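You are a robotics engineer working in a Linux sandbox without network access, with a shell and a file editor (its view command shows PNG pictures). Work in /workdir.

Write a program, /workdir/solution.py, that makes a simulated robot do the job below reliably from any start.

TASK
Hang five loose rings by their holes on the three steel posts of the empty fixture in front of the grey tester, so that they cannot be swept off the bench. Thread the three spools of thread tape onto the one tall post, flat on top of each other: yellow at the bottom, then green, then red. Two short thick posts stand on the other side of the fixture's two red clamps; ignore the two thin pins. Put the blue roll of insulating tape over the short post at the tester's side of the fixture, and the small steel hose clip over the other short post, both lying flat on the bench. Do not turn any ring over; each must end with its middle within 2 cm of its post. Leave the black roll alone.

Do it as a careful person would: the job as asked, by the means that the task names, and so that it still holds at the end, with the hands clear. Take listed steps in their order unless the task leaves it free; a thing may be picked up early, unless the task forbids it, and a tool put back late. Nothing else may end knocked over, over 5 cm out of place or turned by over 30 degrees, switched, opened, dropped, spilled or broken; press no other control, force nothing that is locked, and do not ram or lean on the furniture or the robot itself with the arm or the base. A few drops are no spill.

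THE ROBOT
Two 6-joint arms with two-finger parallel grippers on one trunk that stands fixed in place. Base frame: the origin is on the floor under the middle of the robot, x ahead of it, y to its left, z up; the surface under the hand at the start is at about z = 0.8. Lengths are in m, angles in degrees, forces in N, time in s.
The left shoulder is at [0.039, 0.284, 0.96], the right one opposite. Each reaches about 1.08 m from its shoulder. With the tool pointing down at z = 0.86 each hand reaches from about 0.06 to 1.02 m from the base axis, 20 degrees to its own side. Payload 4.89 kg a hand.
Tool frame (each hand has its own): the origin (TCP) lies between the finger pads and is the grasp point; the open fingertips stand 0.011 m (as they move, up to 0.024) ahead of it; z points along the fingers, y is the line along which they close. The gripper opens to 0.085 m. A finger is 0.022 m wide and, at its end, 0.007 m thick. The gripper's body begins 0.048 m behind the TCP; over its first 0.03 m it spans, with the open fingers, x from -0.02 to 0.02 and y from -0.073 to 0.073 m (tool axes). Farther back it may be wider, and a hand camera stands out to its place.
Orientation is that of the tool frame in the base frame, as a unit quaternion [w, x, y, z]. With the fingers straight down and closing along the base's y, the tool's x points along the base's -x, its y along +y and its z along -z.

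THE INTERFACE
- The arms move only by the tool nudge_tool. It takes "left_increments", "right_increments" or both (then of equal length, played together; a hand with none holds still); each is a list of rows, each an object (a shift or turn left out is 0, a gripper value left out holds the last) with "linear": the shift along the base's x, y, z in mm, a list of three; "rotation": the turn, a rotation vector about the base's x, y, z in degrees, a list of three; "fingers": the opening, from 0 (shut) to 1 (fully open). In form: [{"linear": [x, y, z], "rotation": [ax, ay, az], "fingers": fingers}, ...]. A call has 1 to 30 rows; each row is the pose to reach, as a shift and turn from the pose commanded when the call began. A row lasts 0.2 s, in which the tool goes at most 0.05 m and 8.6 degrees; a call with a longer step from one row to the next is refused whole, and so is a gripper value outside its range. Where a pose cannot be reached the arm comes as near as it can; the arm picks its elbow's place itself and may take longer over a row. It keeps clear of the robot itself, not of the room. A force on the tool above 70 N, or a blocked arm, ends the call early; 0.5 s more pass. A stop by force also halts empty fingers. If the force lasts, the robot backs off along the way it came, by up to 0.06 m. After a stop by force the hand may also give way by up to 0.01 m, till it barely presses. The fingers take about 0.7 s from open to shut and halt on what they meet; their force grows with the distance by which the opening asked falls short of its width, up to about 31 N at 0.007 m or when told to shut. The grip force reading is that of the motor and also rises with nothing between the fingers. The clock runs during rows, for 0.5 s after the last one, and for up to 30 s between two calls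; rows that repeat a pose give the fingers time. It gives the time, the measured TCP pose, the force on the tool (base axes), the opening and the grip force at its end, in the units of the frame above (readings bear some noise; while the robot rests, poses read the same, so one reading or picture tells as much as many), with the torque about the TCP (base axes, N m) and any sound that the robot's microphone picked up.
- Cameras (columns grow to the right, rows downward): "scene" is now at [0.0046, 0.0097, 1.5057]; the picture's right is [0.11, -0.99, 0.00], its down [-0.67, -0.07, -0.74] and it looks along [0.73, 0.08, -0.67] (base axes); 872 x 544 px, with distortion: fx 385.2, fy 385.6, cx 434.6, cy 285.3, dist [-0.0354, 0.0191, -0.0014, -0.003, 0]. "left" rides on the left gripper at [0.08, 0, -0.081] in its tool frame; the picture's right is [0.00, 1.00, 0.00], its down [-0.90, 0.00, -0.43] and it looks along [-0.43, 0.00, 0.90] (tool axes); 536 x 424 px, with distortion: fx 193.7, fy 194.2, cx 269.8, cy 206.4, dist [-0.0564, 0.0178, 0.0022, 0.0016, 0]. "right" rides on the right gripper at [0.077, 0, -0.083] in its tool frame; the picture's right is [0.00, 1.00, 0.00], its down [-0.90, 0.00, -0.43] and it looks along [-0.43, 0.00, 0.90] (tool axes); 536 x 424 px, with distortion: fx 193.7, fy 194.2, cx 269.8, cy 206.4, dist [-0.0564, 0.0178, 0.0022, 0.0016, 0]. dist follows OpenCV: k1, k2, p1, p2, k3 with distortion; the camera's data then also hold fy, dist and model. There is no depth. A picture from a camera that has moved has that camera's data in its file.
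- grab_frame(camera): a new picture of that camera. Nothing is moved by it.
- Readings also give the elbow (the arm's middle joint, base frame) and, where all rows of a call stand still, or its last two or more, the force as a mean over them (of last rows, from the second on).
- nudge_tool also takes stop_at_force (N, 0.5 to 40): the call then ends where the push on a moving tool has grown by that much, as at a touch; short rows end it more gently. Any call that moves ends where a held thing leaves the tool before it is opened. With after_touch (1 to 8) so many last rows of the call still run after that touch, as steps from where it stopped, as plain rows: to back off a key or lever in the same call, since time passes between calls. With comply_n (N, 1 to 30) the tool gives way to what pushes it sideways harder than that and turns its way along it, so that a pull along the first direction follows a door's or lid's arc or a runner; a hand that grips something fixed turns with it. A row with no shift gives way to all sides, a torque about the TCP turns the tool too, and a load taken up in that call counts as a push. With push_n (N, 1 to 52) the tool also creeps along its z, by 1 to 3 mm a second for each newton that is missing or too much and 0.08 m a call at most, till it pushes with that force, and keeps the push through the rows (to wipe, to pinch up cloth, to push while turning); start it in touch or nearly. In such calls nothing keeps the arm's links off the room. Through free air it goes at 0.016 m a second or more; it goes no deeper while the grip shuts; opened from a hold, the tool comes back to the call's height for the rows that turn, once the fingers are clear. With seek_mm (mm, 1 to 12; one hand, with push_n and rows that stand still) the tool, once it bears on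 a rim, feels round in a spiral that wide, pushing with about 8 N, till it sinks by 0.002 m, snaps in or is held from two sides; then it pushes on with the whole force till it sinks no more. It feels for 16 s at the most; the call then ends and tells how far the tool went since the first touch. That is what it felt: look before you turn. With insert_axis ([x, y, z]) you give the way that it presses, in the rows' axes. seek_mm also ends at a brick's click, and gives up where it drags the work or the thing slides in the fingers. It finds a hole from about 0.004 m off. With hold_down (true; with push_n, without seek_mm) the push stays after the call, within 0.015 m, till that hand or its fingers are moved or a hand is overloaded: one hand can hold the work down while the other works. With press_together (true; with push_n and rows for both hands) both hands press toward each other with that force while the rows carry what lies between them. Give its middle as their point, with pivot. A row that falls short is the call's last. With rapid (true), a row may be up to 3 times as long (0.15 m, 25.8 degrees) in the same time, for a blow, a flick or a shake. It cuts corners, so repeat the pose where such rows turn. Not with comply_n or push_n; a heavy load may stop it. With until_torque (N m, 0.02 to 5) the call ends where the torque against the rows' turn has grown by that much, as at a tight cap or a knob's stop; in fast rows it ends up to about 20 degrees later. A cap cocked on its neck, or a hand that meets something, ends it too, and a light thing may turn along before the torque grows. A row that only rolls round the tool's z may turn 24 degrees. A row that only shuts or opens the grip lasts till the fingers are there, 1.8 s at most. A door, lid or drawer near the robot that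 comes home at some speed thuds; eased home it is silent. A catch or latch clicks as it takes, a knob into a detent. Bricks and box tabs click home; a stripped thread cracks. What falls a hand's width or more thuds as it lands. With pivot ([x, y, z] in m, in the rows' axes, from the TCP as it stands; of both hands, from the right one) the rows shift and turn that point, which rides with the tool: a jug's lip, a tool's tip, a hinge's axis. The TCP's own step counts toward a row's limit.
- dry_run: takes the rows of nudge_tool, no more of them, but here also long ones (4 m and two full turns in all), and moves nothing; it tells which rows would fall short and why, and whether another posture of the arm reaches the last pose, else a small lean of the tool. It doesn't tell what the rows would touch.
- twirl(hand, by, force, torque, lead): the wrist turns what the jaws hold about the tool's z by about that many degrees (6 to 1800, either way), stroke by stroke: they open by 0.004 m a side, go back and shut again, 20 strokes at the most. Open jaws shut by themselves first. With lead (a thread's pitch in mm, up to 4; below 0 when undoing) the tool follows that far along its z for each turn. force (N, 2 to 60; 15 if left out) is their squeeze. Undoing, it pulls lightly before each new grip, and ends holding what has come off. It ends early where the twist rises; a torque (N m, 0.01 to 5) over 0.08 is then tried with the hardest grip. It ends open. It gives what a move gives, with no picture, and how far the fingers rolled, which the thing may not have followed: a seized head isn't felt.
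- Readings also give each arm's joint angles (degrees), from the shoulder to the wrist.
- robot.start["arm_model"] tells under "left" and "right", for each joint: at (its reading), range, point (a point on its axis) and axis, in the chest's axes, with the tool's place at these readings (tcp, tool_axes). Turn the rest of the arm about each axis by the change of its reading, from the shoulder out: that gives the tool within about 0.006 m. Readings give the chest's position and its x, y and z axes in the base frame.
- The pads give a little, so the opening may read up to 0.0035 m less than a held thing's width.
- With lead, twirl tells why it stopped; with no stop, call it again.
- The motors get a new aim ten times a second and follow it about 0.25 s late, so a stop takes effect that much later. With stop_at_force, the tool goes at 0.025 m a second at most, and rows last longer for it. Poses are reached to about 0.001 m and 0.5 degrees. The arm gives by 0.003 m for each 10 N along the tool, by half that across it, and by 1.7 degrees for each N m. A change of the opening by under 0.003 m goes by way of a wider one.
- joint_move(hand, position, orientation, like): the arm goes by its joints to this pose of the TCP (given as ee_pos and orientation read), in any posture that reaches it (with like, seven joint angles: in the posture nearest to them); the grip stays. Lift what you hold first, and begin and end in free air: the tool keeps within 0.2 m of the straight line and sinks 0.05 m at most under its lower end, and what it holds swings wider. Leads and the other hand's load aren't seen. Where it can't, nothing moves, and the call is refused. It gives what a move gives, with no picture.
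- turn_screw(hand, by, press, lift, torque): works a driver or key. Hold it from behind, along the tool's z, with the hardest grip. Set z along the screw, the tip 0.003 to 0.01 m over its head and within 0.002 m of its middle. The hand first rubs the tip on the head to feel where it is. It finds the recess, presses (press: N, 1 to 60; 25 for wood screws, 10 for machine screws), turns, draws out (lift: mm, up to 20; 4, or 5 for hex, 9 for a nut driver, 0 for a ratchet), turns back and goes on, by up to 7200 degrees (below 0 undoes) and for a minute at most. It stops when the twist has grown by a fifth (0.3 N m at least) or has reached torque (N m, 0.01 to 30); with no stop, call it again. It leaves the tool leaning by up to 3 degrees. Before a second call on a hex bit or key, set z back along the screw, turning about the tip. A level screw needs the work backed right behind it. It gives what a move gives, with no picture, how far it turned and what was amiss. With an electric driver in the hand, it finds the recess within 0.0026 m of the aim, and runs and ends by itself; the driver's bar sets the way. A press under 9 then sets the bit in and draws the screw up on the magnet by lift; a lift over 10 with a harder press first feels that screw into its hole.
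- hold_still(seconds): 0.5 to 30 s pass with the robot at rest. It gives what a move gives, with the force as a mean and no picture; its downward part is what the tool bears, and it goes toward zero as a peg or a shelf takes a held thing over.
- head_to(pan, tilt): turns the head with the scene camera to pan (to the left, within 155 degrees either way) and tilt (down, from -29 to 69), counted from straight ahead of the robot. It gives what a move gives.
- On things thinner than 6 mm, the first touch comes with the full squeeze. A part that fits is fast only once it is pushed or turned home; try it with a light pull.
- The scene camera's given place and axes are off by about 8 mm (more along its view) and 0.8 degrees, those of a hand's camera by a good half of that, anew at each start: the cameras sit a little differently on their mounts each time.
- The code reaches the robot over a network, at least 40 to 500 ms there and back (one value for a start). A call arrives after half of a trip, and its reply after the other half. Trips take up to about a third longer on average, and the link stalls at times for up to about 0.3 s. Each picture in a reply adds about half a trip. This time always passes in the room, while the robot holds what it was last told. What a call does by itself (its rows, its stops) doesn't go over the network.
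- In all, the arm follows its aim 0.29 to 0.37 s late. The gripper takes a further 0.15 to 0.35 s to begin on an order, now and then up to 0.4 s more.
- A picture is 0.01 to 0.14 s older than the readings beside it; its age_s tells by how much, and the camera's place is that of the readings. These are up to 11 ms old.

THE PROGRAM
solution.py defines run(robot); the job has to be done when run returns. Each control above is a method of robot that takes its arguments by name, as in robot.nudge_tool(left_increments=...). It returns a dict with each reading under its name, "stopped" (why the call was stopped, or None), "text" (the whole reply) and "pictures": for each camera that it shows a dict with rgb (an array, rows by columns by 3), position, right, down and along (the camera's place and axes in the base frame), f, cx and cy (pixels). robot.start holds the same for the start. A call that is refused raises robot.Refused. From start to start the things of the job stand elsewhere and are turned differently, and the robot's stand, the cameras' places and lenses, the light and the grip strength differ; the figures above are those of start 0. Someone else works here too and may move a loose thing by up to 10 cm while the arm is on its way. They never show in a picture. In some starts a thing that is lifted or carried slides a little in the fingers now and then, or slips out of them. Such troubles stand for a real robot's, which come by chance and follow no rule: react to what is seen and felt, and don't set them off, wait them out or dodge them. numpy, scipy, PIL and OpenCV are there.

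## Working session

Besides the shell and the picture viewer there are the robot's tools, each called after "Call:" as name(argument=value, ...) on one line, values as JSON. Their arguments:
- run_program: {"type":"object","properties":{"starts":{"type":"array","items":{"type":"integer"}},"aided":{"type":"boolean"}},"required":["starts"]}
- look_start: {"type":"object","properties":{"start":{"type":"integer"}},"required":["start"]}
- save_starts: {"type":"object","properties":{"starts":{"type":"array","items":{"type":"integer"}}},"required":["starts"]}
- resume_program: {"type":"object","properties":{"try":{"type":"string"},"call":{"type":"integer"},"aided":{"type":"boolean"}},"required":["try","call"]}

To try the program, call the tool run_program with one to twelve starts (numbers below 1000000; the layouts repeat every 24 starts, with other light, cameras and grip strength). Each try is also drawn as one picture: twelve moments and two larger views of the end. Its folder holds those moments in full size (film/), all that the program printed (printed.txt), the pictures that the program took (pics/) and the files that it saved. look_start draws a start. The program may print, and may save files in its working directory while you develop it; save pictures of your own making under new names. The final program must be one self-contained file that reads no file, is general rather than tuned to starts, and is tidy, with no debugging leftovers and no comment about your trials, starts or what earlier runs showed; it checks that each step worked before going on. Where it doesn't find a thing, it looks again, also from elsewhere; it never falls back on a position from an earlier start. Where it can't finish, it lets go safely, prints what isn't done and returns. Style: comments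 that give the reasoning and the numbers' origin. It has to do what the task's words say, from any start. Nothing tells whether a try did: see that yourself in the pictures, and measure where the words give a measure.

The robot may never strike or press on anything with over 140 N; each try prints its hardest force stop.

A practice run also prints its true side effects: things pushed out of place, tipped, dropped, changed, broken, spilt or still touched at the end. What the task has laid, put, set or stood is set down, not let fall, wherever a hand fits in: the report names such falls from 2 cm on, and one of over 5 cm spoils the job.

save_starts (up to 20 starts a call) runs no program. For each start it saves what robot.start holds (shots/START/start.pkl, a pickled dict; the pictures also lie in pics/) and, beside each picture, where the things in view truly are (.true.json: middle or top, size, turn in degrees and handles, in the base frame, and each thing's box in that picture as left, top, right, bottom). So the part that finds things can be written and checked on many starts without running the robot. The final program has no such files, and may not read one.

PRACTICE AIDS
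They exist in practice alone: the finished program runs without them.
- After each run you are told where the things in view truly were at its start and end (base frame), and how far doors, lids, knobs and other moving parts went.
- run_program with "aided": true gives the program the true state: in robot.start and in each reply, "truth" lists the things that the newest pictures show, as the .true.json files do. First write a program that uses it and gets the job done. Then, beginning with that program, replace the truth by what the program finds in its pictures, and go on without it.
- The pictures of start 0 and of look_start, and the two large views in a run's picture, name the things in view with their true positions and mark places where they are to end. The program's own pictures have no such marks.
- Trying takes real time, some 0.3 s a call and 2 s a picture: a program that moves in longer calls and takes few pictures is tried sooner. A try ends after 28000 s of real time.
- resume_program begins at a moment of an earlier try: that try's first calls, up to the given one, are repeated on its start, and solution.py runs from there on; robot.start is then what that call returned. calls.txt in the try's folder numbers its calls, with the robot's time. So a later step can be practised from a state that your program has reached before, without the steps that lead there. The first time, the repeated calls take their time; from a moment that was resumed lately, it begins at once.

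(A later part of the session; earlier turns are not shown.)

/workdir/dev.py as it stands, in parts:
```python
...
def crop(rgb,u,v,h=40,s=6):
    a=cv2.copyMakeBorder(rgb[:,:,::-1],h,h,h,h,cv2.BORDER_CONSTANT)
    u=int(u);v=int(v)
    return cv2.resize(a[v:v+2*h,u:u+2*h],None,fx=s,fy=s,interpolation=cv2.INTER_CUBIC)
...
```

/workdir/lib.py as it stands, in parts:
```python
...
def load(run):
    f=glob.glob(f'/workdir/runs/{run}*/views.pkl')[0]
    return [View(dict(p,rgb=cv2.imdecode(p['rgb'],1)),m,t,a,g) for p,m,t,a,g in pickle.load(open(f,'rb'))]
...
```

View /workdir/o.png

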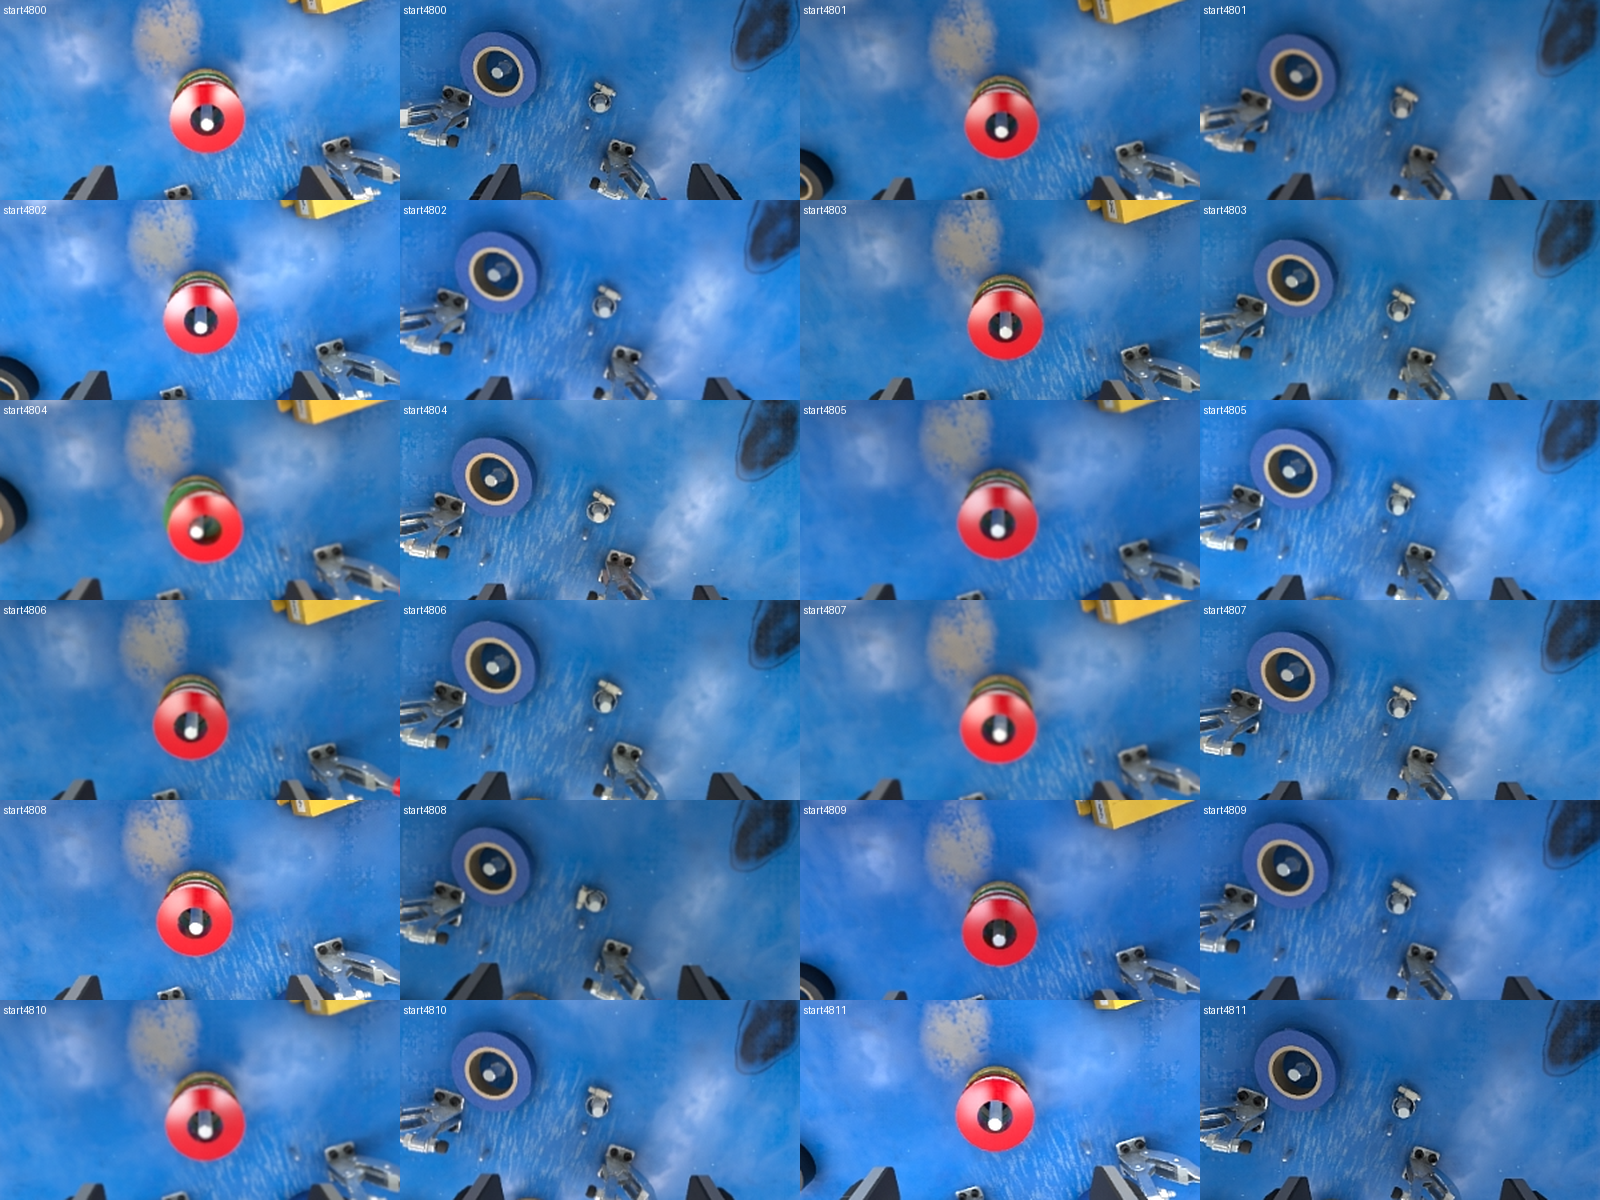

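```bash
cd /workdir && tail -45 runs/020_start4808/calls.txt | cut -c1-220; ls runs/020_start4808/pics | grep png | tail -14; python3 - <<'E'
import glob
from PIL import Image, ImageDraw
fs=sorted(glob.glob('runs/020_start4808/pics/*_right.png'))[-8:]
o=Image.new('RGB',(536*4,424*2))
for i,f in enumerate(fs):
    m=Image.open(f).crop((190,130,350,257)).resize((536,424),Image.LANCZOS); ImageDraw.Draw(m).text((4,4),f[-14:],fill='white'); o.paste(m,(536*(i%4),424*(i//4)))
o.save('o2.png')
E
```

```text
164 507.4 s grab_frame
165 530.9 s nudge_tool
166 532.9 s nudge_tool
167 535.7 s nudge_tool
168 537.0 s nudge_tool
169 537.0 s grab_frame
170 562.1 s nudge_tool
171 562.1 s grab_frame
172 563.5 s nudge_tool
173 564.5 s nudge_tool
174 568.3 s nudge_tool
175 569.4 s nudge_tool
176 569.4 s grab_frame
177 570.6 s nudge_tool
178 575.3 s nudge_tool
179 576.4 s hold_still
180 582.4 s nudge_tool
181 583.4 s hold_still
182 597.0 s nudge_tool
183 598.0 s hold_still
184 599.3 s nudge_tool
185 602.4 s nudge_tool
186 607.0 s nudge_tool
187 608.2 s nudge_tool
188 609.7 s nudge_tool
189 609.8 s grab_frame
190 615.9 s nudge_tool
191 615.9 s grab_frame
192 622.2 s nudge_tool
193 627.8 s nudge_tool
194 627.8 s grab_frame
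195 634.0 s nudge_tool
196 634.1 s grab_frame
197 639.6 s nudge_tool
198 644.5 s nudge_tool
199 650.8 s nudge_tool
200 650.8 s grab_frame
201 656.9 s nudge_tool
202 657.0 s grab_frame
203 663.3 s nudge_tool
204 663.4 s grab_frame
205 669.1 s nudge_tool
206 670.4 s nudge_tool
207 670.4 s grab_frame
208 676.8 s nudge_tool
186_right.png
188_right.png
199_right.png
205_right.png
208_right.png
213_right.png
227_right.png
229_right.png
232_left.png
235_left.png
239_right.png
241_right.png
243_right.png
247_right.png
```

View /workdir/o2.png

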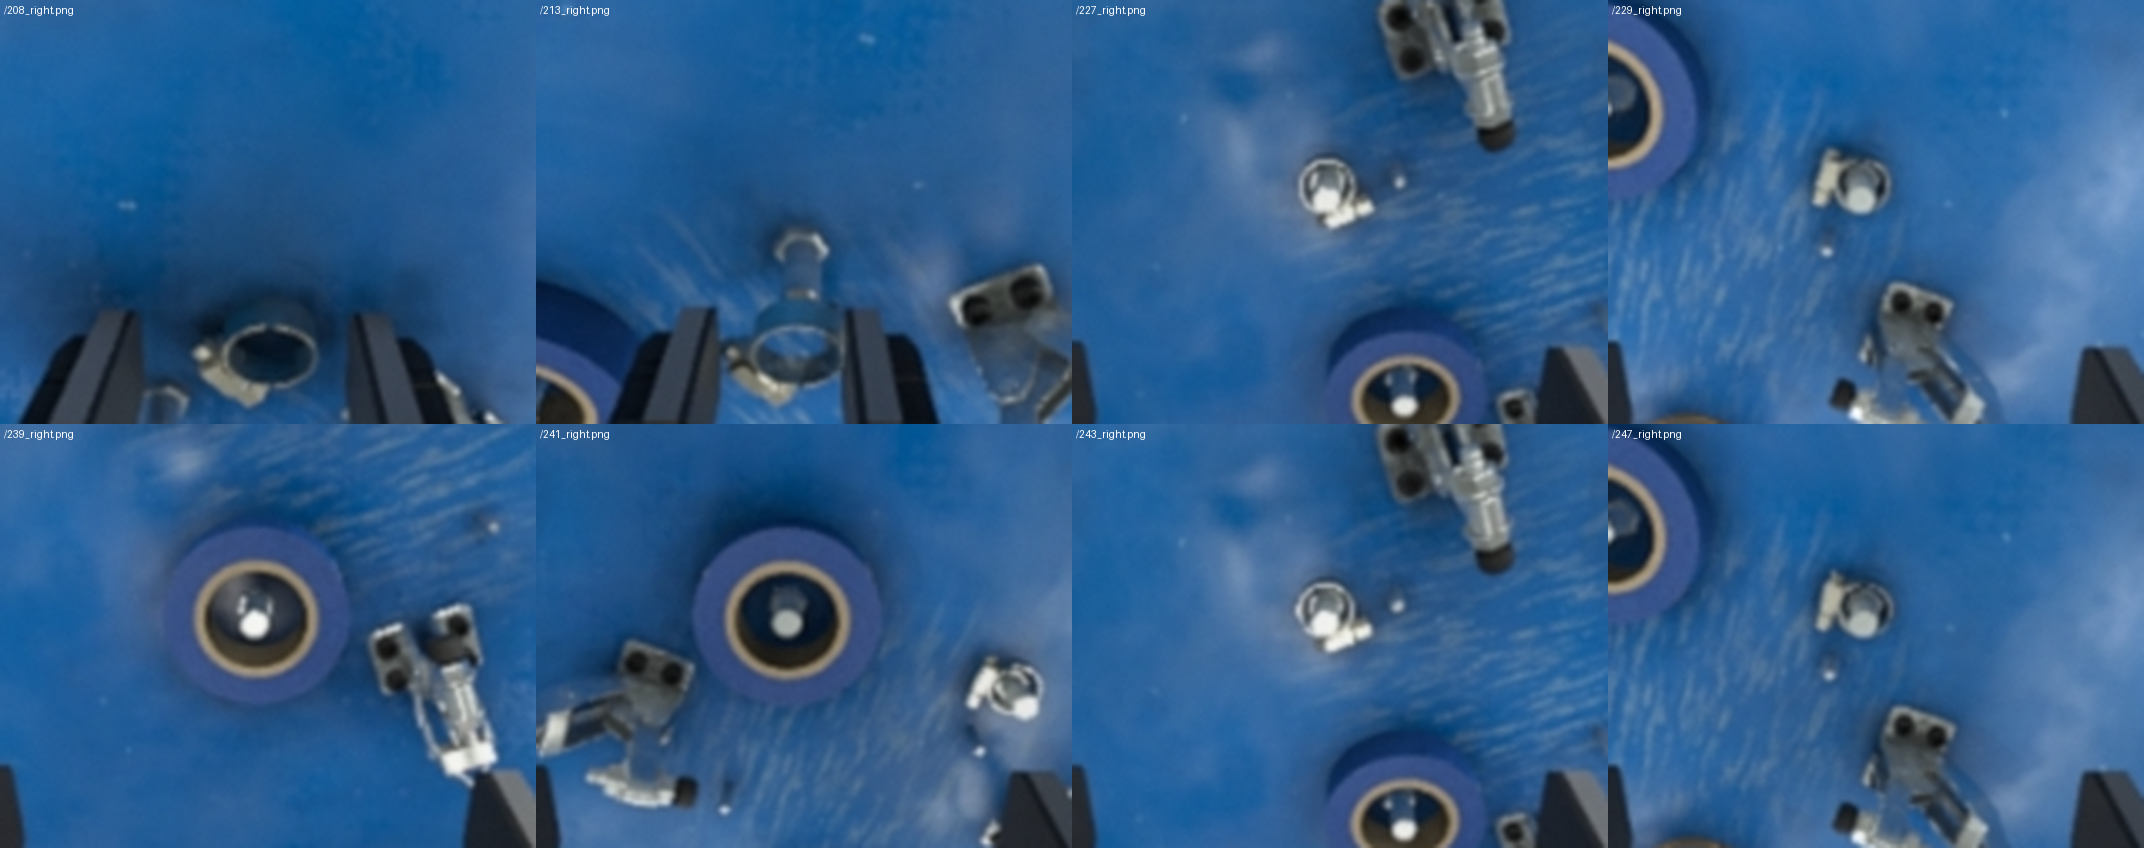

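View /workdir/runs/020_start4808/film.png

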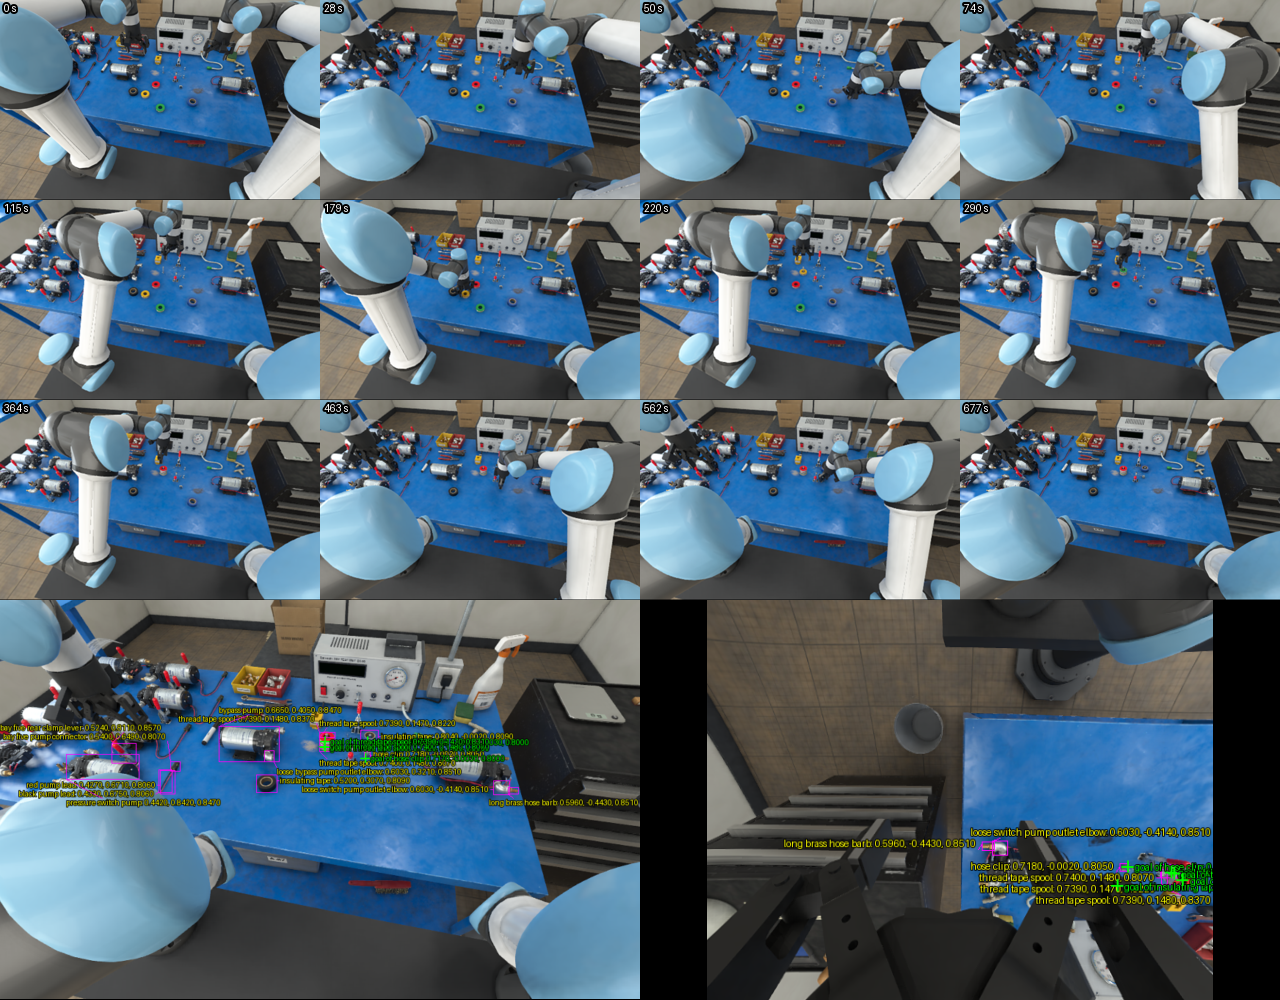

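```bash
cd /workdir && sed -n 95,142p solution.py; ls runs/020_start4808/pics | grep right.png | tail -22 | tr '\n' ' '; cat runs/020_start4808/pics/229_right.json; grep -n "^def \|^class \|    def " solution.py | head -40
```

```text
    return np.vstack([half, half @ turn(180).T])


class Ring:
    """A loose ring: its shape, its looks, and where it was last seen.

    `marks` are the circles on its top face that are measured: a radius, and whether the
    `tint` channel rises (+1) or falls (-1) outward there, or peaks (0).
    """

    def __init__(self, name, tint, radius, hole, height, marks, post=None, under=None):
        self.name, self.tint, self.marks = name, tint, marks
        self.radius, self.hole, self.height = radius, hole, height
        self.post, self.under = post, under
        self.is_clip = len(marks) == 1
        self.squeeze = 2 * radius - 0.010  # the opening asked for; 7 mm short gives full force
        self.place, self.tilt = None, np.zeros(2)
        self.yaw = 0.0  # the way from the clip's middle to its screw
        self.hung = False

    def flat(self):
        return not self.tilt.any()

    def body(self):
        """Points on its outside, from the middle of its top face."""
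        points = np.vstack([drum(r, -self.height, 0) for r in (self.hole, self.radius)])
        if self.is_clip:
            points = np.vstack([points, block(*CLIP_SCREW, (-self.height, 0)) @ turn(self.yaw).T])
        return points


CLIP_SCREW = ((0.0095, 0.0165), (-0.009, 0.013))  # screw and housing: outward, sideways


def make_rings():
    """The five rings in the order of the job, and the black roll that is only steered round."""
    spool = (0.027, 0.012, 0.015, [(0.0122, 1), (0.027, -1)])
    roll = ("pale", 0.031, 0.0165, 0.019, [(0.0172, 1), (0.0203, -1)])  # marks: cardboard core
    yellow = Ring("yellow spool", "yellow", *spool, "tall")
    green = Ring("green spool", "green", *spool, "tall", yellow)
    red = Ring("red spool", "red", *spool, "tall", green)
    blue = Ring("blue roll", *roll, "far")
    clip = Ring("hose clip", "pale", 0.0095, 0.0088, 0.008, [(0.0092, 0)], "near")
    return [yellow, green, red, blue, clip, Ring("black roll", *roll)]


# -------------------------------------------------------------------------- the gripper

023_right.png 043_right.png 046_right.png 048_right.png 051_right.png 159_right.png 161_right.png 168_right.png 177_right.png 181_right.png 186_right.png 188_right.png 199_right.png 205_right.png 208_right.png 213_right.png 227_right.png 229_right.png 239_right.png 241_right.png 243_right.png 247_right.png {"position": [0.7428, -0.0755, 1.012], "right": [-0.9382, -0.346, 0.0014], "down": [-0.3115, 0.8464, 0.432], "along": [-0.1507, 0.4049, -0.9019], "f": 193.7, "cx": 269.8, "cy": 206.4, "fy": 194.2, "dist": [-0.0564, 0.0178, 0.0022, 0.0016, 0], "model": "radial", "age_s": 0.107}24:class Trouble(Exception):
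30:def heading(angle):
35:def turn(angle):
40:def wrap(angle):
44:def spaced(low, high, step):
48:def block(xs, ys, zs, step=0.004):
56:def bar(start, end, across, width, thickness, step=0.004):
65:def drum(radius, low, high, step=0.004):
84:def clamp_points():
98:class Ring:
105:    def __init__(self, name, tint, radius, hole, height, marks, post=None, under=None):
115:    def flat(self):
118:    def body(self):
129:def make_rings():
148:def tip_ahead(gap):
156:def gripper_parts(gap):
175:def hand_points(gap):
183:def tool_axes(yaw, lean):
197:def ground_grid(middle, half, step, z):
203:class View:
206:    def __init__(self, picture, mount, tcp, axes, gap):
216:    def camera(self, mount=None):
221:    def pixels(self, points, mount=None):
233:    def on_plane(self, points, origin, normal=UP, mount=None):
244:    def mask_gripper(self):
253:    def channel(self, name):
270:    def sample(self, name, points):
276:    def footprint(self, points):
282:def mean_seen(maps, fewest=1):
290:def correlate(image, template, weight, faint):
308:def peaks(score, apart, least):
316:def match_texture(views, middle, search):
351:def vertex(before, peak, after):
356:def calibrate(views, middle):
361:    def misses(mount):  # in pixels: lengths on the bench would reward a shrunken world
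382:def find_fixture(views, bench):
404:def find_post(views, guess, within):
417:def fixture_pose(posts):
426:def rim_score(image, step):
432:    def at(radius):
```

```bash
cd /workdir && python3 - <<'E'
import json,glob,numpy as np,cv2
from PIL import Image, ImageDraw
def top(f,c,z=0.808,half=0.028,n=400):
    j=json.load(open(f[:-4]+'.json')); im=np.array(Image.open(f).convert('RGB'))
    s=np.linspace(half,-half,n); X,Y=np.meshgrid(c[0]+s,c[1]+s,indexing='ij')
    P=np.stack([X,Y,0*X+z],-1)-j['position']
    d=P@j['along']; u=P@j['right']/d; v=P@j['down']/d
    k1,k2,p1,p2,k3=j['dist']; r=u*u+v*v; g=1+k1*r+k2*r*r
    uu=u*g+2*p1*u*v+p2*(r+2*u*u); vv=v*g+p1*(r+2*v*v)+2*p2*u*v
    m=cv2.remap(im,(j['cx']+j['f']*uu).astype('f4'),(j['cy']+j['fy']*vv).astype('f4'),cv2.INTER_CUBIC)
    m=Image.fromarray(m); ImageDraw.Draw(m).text((4,4),f[9:],fill='white'); return m
b='runs/020_start4808/pics/%s_right.png'
l=[top(b%k,(0.619,0.007)) for k in ('177','181')]+[top(b%k,(0.717,-0.003)) for k in ('227','229','241')]
l+=[top(b%k,(0.70,-0.02),half=0.05) for k in ('199','205')]
for s,c in (('4809',(0.767,-0.003)),('4800',(0.817,-0.003)),('4806',(0.717,-0.053))):
    l.append(top(sorted(glob.glob('runs/020_start%s/pics/*_right.png'%s))[-1],c))
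o=Image.new('RGB',(2000,800))
for i,m in enumerate(l): o.paste(m,(400*(i%5),400*(i//5)))
o.save('o2.png')
E
```

```text
(no output)
```

View /workdir/o2.png

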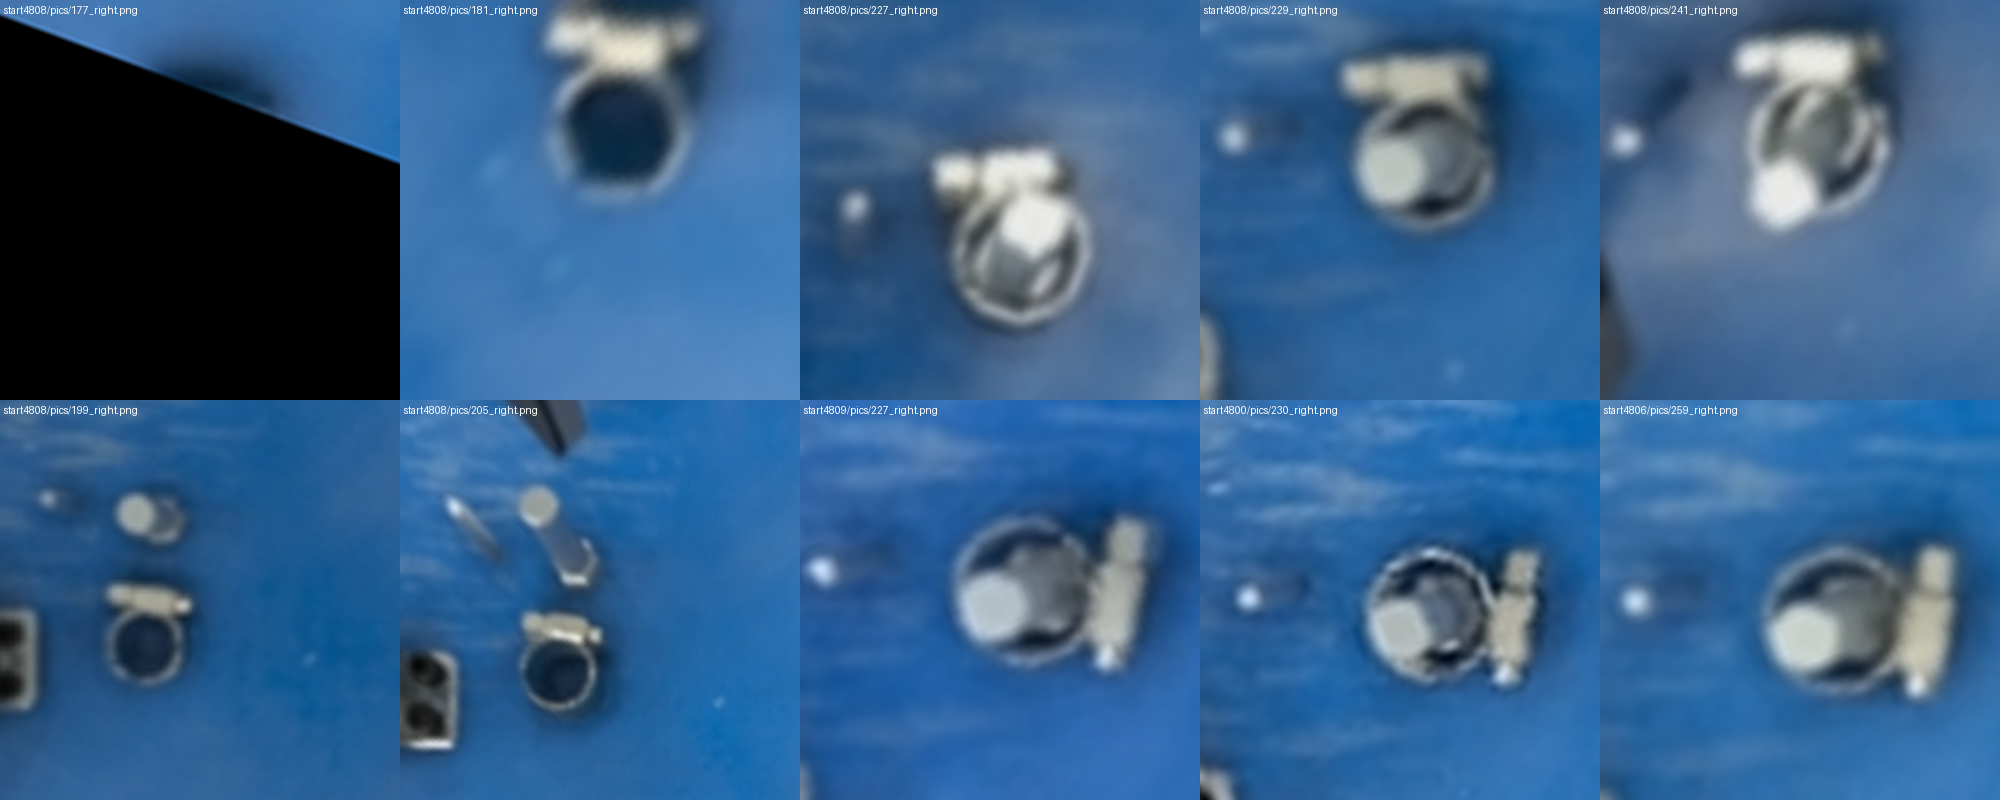

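```bash
cd /workdir && python3 - <<'E'
import json,glob
f=sorted(glob.glob('shots/*/pics/*scene*.true.json'))[0]
j=json.load(open(f))
L=j if isinstance(j,list) else j.get('things',j)
for t in (L if isinstance(L,list) else [L]):
    if 'clip' in json.dumps(t)[:200]: print(t)
E
sed -n 200,280p solution.py; sed -n 486,594p solution.py; cat dev.py | head -60; cat build.sh
```

```text
{'name': 'hose clip', 'centre': [0.695, -0.126, 0.804], 'size': [0.026, 0.021, 0.009], 'yaw': 37.0, 'tilt': 0, 'foot_top_z': [0.8, 0.809], 'box': [513, 306, 525, 314]}
    return np.stack(np.broadcast_arrays(middle[0] + line[:, None], middle[1] + line, z), -1)


class View:
    """One picture from a hand camera, with the geometry to measure in it."""

    def __init__(self, picture, mount, tcp, axes, gap):
        self.picture, self.tcp, self.axes, self.gap = picture, tcp, axes, gap
        self.mount = mount  # shift and turn of the camera on its mount, shared by the hand
        self.frame = np.array([picture[k] for k in ("right", "down", "along")])
        # The stated principal point counts from the pixels' corners, OpenCV from their middles.
        self.lens = np.array([[picture["f"], 0, picture["cx"] - 0.5],
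                              [0, picture["fy"], picture["cy"] - 0.5], [0, 0, 1]])
        self.hidden = None
        self.mask_gripper()

    def camera(self, mount=None):
        mount = self.mount if mount is None else mount
        return (self.picture["position"] + mount[:3] @ self.frame,
                Rotation.from_rotvec(mount[3:]).as_matrix().T @ self.frame)

    def pixels(self, points, mount=None):
        eye, frame = self.camera(mount)
        local = (points - eye) @ frame.T
        depth = np.maximum(local[..., 2], 1e-3)  # what is behind the lens lands far outside
        x, y = (np.clip(local[..., i] / depth, -3, 3) for i in (0, 1))
        k1, k2, p1, p2, k3 = self.picture["dist"]
        r2 = x * x + y * y
        gain = 1 + r2 * (k1 + r2 * (k2 + r2 * k3))
        bent = np.stack([x * gain + 2 * p1 * x * y + p2 * (r2 + 2 * x * x),
                         y * gain + 2 * p2 * x * y + p1 * (r2 + 2 * y * y)], -1)
        return bent * self.lens.diagonal()[:2] + self.lens[:2, 2]

    def on_plane(self, points, origin, normal=UP, mount=None):
        """Slide points along their lines of sight onto a plane.

        With `mount`, the same pixels are traced for that mount instead of the present one.
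        """
        eye, frame = self.camera()
        sight = (points - eye) @ frame.T
        eye, frame = self.camera(mount)
        sight = sight @ frame
        return eye + sight * ((origin - eye) @ normal / (sight @ normal))[..., None]

    def mask_gripper(self):
        """Mark the pixels that the gripper covers; a mount 6 mm off moves them by 12 px."""
        mask = np.zeros(self.picture["rgb"].shape[:2], np.uint8)
        for part in gripper_parts(self.gap):
            outline = cv2.convexHull(self.pixels(self.tcp + part @ self.axes.T).astype(np.float32))
            cv2.fillConvexPoly(mask, outline.round().astype(np.int32), 1)
        grow = 3 if self.mount.any() else 25
        self.hidden = cv2.dilate(mask, np.ones((grow, grow), np.uint8)) > 0

    def channel(self, name):
        """One number a pixel that sets a kind of thing off against the blue bench."""
        r, g, b = np.moveaxis(self.picture["rgb"].astype(np.float32), -1, 0)
        if name == "yellow":
            return np.minimum(r, g) - b
        if name == "green":
            return g - np.maximum(r, b)
        if name == "red":
            return r - np.maximum(g, b) - np.maximum(g - b, 0)
        if name == "pale":  # steel and cardboard; the bench is darkest in red
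            return 0.7 * r + 0.3 * g
        blueness = (b - r) / (b + 20)  # bench 0.5 to 0.9, grey things under 0.2
        if name == "blue":
            return blueness
        bench = (blueness > 0.38) & (b > 75) & (b > g)
        return cv2.erode(bench.astype(np.float32), np.ones((3, 3), np.uint8))

    def sample(self, name, points):
        """A channel at a 2-D array of points; NaN where the camera does not see them."""
        image = np.where(self.hidden, np.float32("nan"), self.channel(name))
        where = self.pixels(points).astype(np.float32)
        return cv2.remap(image, where, None, cv2.INTER_LINEAR, borderValue=np.nan)

    def footprint(self, points):
        """The length on a level surface that a pixel covers there, in the worst direction."""
        offset = points - self.camera()[0]
        return (offset ** 2).sum(-1) / np.maximum(-offset[..., 2], 1e-3) / self.picture["f"]

        good = (response[rows, best] > 3) & (best > 0) & (best < response.shape[1] - 1)  # grain: 1
        points.append(rays[rows, best + pad][good])
        radii.append(np.full(good.sum(), radius))
    return np.vstack(points), np.concatenate(radii), in_view


FLAT = (1, 1, 1e-5, 1e-4, 1e-4)  # priors for a ring that is known to lie flat at its height
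TIPPED = (1, 1, 1e-5, 0.3, 0.3)
LOOSE = (1, 1, 0.01, 0.3, 0.3)
ASKEW = np.radians(8)  # a fitted tilt scatters by up to half of this


def fit_ring(ring, views, guess, freedom=FLAT, tilt=(0, 0)):
    """Fit a ring's marks in the views: (place, tilt, the share of its outline that fits).

    `freedom` says how far x, y, z (m) and the two tilts (radians) may well be from the guess.
    """
    start = np.r_[guess, tilt]

    def misses(pose):  # in units of a third of a pixel, about the scatter of a traced point
        normal, parts = tilted(pose[3:])[:, 2], []
        for view, (points, radii, _) in zip(views, traced):
            spokes = view.on_plane(points, pose[:3], normal) - pose[:3]
            length = np.linalg.norm(spokes, axis=1)
            ends = [view.pixels(pose[:3] + spokes * scale[:, None])
                    for scale in (radii / length, np.ones_like(length))]
            parts.append(3 * np.sign(length - radii) * np.linalg.norm(ends[1] - ends[0], axis=1))
        return np.concatenate(parts)

    def cost(pose):  # the traced points get a Cauchy loss, the priors a plain one
        miss = misses(pose)
        return np.r_[np.sign(miss) * np.sqrt(2 * np.log1p(miss ** 2 / 2)), (pose - start) / freedom]

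    pose = start
    for search in (0.0035, 0.0025, 0.002):
        traced = [trace_marks(ring, view, pose[:3], pose[3:], search) for view in views]
        if sum(len(points) for points, _, _ in traced) < 12:
            return pose[:3], pose[3:], 0.0
        pose = least_squares(cost, pose, x_scale=(1, 1, 1, 40, 40), method="lm", ftol=1e-3).x
    in_view = max(sum(count for _, _, count in traced), 24 * len(ring.marks))
    return pose[:3], pose[3:], (np.abs(misses(pose)) < 2.5).sum() / in_view


def best_fit(ring, views, guesses, freedom):
    """The best of the fits from these guesses, begun both level and at the last known tilt."""
    return max((fit_ring(ring, views, guess, freedom, tilt) for guess in guesses
                for tilt in {(0, 0), tuple(ring.tilt)}), key=lambda fit: fit[2])


def screw_yaw(view, place):
    """The way from the clip's middle to its screw, and how well the screw shows there."""
    out, side = np.meshgrid(spaced(0.0105, 0.021, 0.0005), spaced(-0.018, 0.018, 0.0005))
    local = np.stack([out.ravel(), side.ravel(), np.full(out.size, -0.001)], -1)
    (near, far), (left, right) = CLIP_SCREW
    screw = ((out < far) & (out > near) & (side > left) & (side < right)).ravel()
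    yaws = np.arange(-180, 180, 2.0)
    steel = -view.sample("blue", place + np.array([local @ turn(yaw).T for yaw in yaws]))
    pale = view.sample("pale", place + np.array([local @ turn(yaw).T for yaw in yaws]))
    looks = np.nan_to_num(np.clip(steel + 0.45, 0, 0.35) / 0.35 * np.clip(pale / 110, 0, 1))
    score = looks[:, screw].mean(1) - looks[:, ~screw].mean(1)
    return yaws[score.argmax()], score.max()


def is_blue(view, place):
    """Whether the tape round a roll's core is blue rather than black."""
    tape = view.sample("blue", place + drum(0.0255, 0, 0)[None])
    return np.isfinite(tape).any() and np.nanmedian(tape) > 0.24


def find_ring(ring, view, guess, within):
    """Look for a ring near `guess`; note where and how it lies, and tell whether it was seen."""
    spots, sightings = spot_ring(ring, view, guess, within)[:12], []
    if within < 0.02:  # the guess is as good as a spot
        spots.append(guess)
    for spot in spots:
        place, _, share = fit_ring(ring, [view], spot)
        tilt, yaw = np.zeros(2), 0.0
        if share < 0.8 and view.footprint(spot) < FINE:  # it may lean or lie on something
            raised, leaning, better = best_fit(ring, [view], [spot], LOOSE)
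            leans = np.linalg.norm(leaning) > ASKEW
            if better > max(share + 0.2, 0.65) and (leans or abs(raised[2] - spot[2]) > 0.005):
                place, tilt, share = raised, leaning * leans, better - 0.1
        # Rings fit with 0.55 to 1 of their outline, other things with under 0.4.
        least = 0.5
        if ring.is_clip:
            yaw, plain = screw_yaw(view, place)
            share *= min(plain / 0.55, 1)
            if ring.place is None or np.linalg.norm(place - ring.place) > 0.002:
                least = 0.72  # in a new place: screws and nuts can pass for it with up to 0.65
        elif ring.tint == "pale" and is_blue(view, place) != ("blue" in ring.name):
            continue
        if share > least:
            sightings.append((share, place, tilt, yaw))
        if share > 0.8:
            break
    if sightings:
        _, ring.place, ring.tilt, ring.yaw = max(sightings, key=lambda sighting: sighting[0])
    return bool(sightings)


def still_there(ring, view):
    """Whether a close view shows a flat ring within 4 mm of its place, which is then refined."""
    place, _, share = fit_ring(ring, [view], ring.place)
    if share > 0.55 and np.linalg.norm(place - ring.place) < 0.004:
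        ring.place = place
        return True
    yaw, plain = screw_yaw(view, ring.place)  # in shade the clip's rim fades, but not its screw
    return ring.is_clip and plain > 0.4 and abs(wrap(yaw - ring.yaw)) < 15

import cv2,numpy as np,pickle
def pics(path):
    P=[list(r['pictures'].values())[0] for r in pickle.load(open(path,'rb'))]
    return [dict(p,cx=p['cx']-.5,cy=p['cy']-.5) for p in P]
def crop(rgb,u,v,h=40,s=6):
    a=cv2.copyMakeBorder(rgb[:,:,::-1],h,h,h,h,cv2.BORDER_CONSTANT)
    u=int(u);v=int(v)
    return cv2.resize(a[v:v+2*h,u:u+2*h],None,fx=s,fy=s,interpolation=cv2.INTER_CUBIC)
def grid(ims,n,name):
    ims=list(ims)
    while len(ims)%n: ims.append(ims[0]*0)
    cv2.imwrite(name,np.vstack([np.hstack(ims[i:i+n]) for i in range(0,len(ims),n)]))
from scipy.spatial.transform import Rotation as Rot
def project(p,X,c=None):
    R=np.array([p['right'],p['down'],p['along']]); t=np.array(p['position'])
    Y=(np.asarray(X,float)-t)@R.T
    if c is not None: Y=(Y-c[:3])@Rot.from_rotvec(c[3:6]).as_matrix()
    x=Y[...,0]/Y[...,2]; y=Y[...,1]/Y[...,2]; k1,k2,p1,p2,k3=p['dist']; r=x*x+y*y
    g=1+k1*r+k2*r*r+k3*r**3
    xd=x*g+2*p1*x*y+p2*(r+2*x*x); yd=y*g+p1*(r+2*y*y)+2*p2*x*y
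    return np.stack([p['f']*xd+p['cx'],p['fy']*yd+p['cy']],-1)
def top(p,c,z,half,res,cal=None):
    g=np.arange(-half,half,res)+res/2
    X=np.stack(np.broadcast_arrays(c[0]-g[:,None],c[1]-g[None,:],z),-1)
    uv=project(p,X,cal).astype(np.float32)
    return cv2.remap(p['rgb'][:,:,::-1],uv[...,0],uv[...,1],cv2.INTER_CUBIC)
import json
def start(s):
    d=pickle.load(open(f'shots/{s}/start.pkl','rb')); th={}
    for c in ['scene','left','right']:
        for t in json.load(open(f'shots/{s}/pics/000_{c}.true.json'))['things']:
            th[(t['name'],tuple(t.get('centre',t.get('top'))))]=t
    return d,list(th.values())
#!/bin/sh
cd /workdir; cat src/p[1-6]*.py > solution.py; [ "$1" = dbg ] && cat src/z_debug.py >> solution.py; python3 -c "import solution" && wc -l solution.py; awk 'length>100' src/p*.py | head
```

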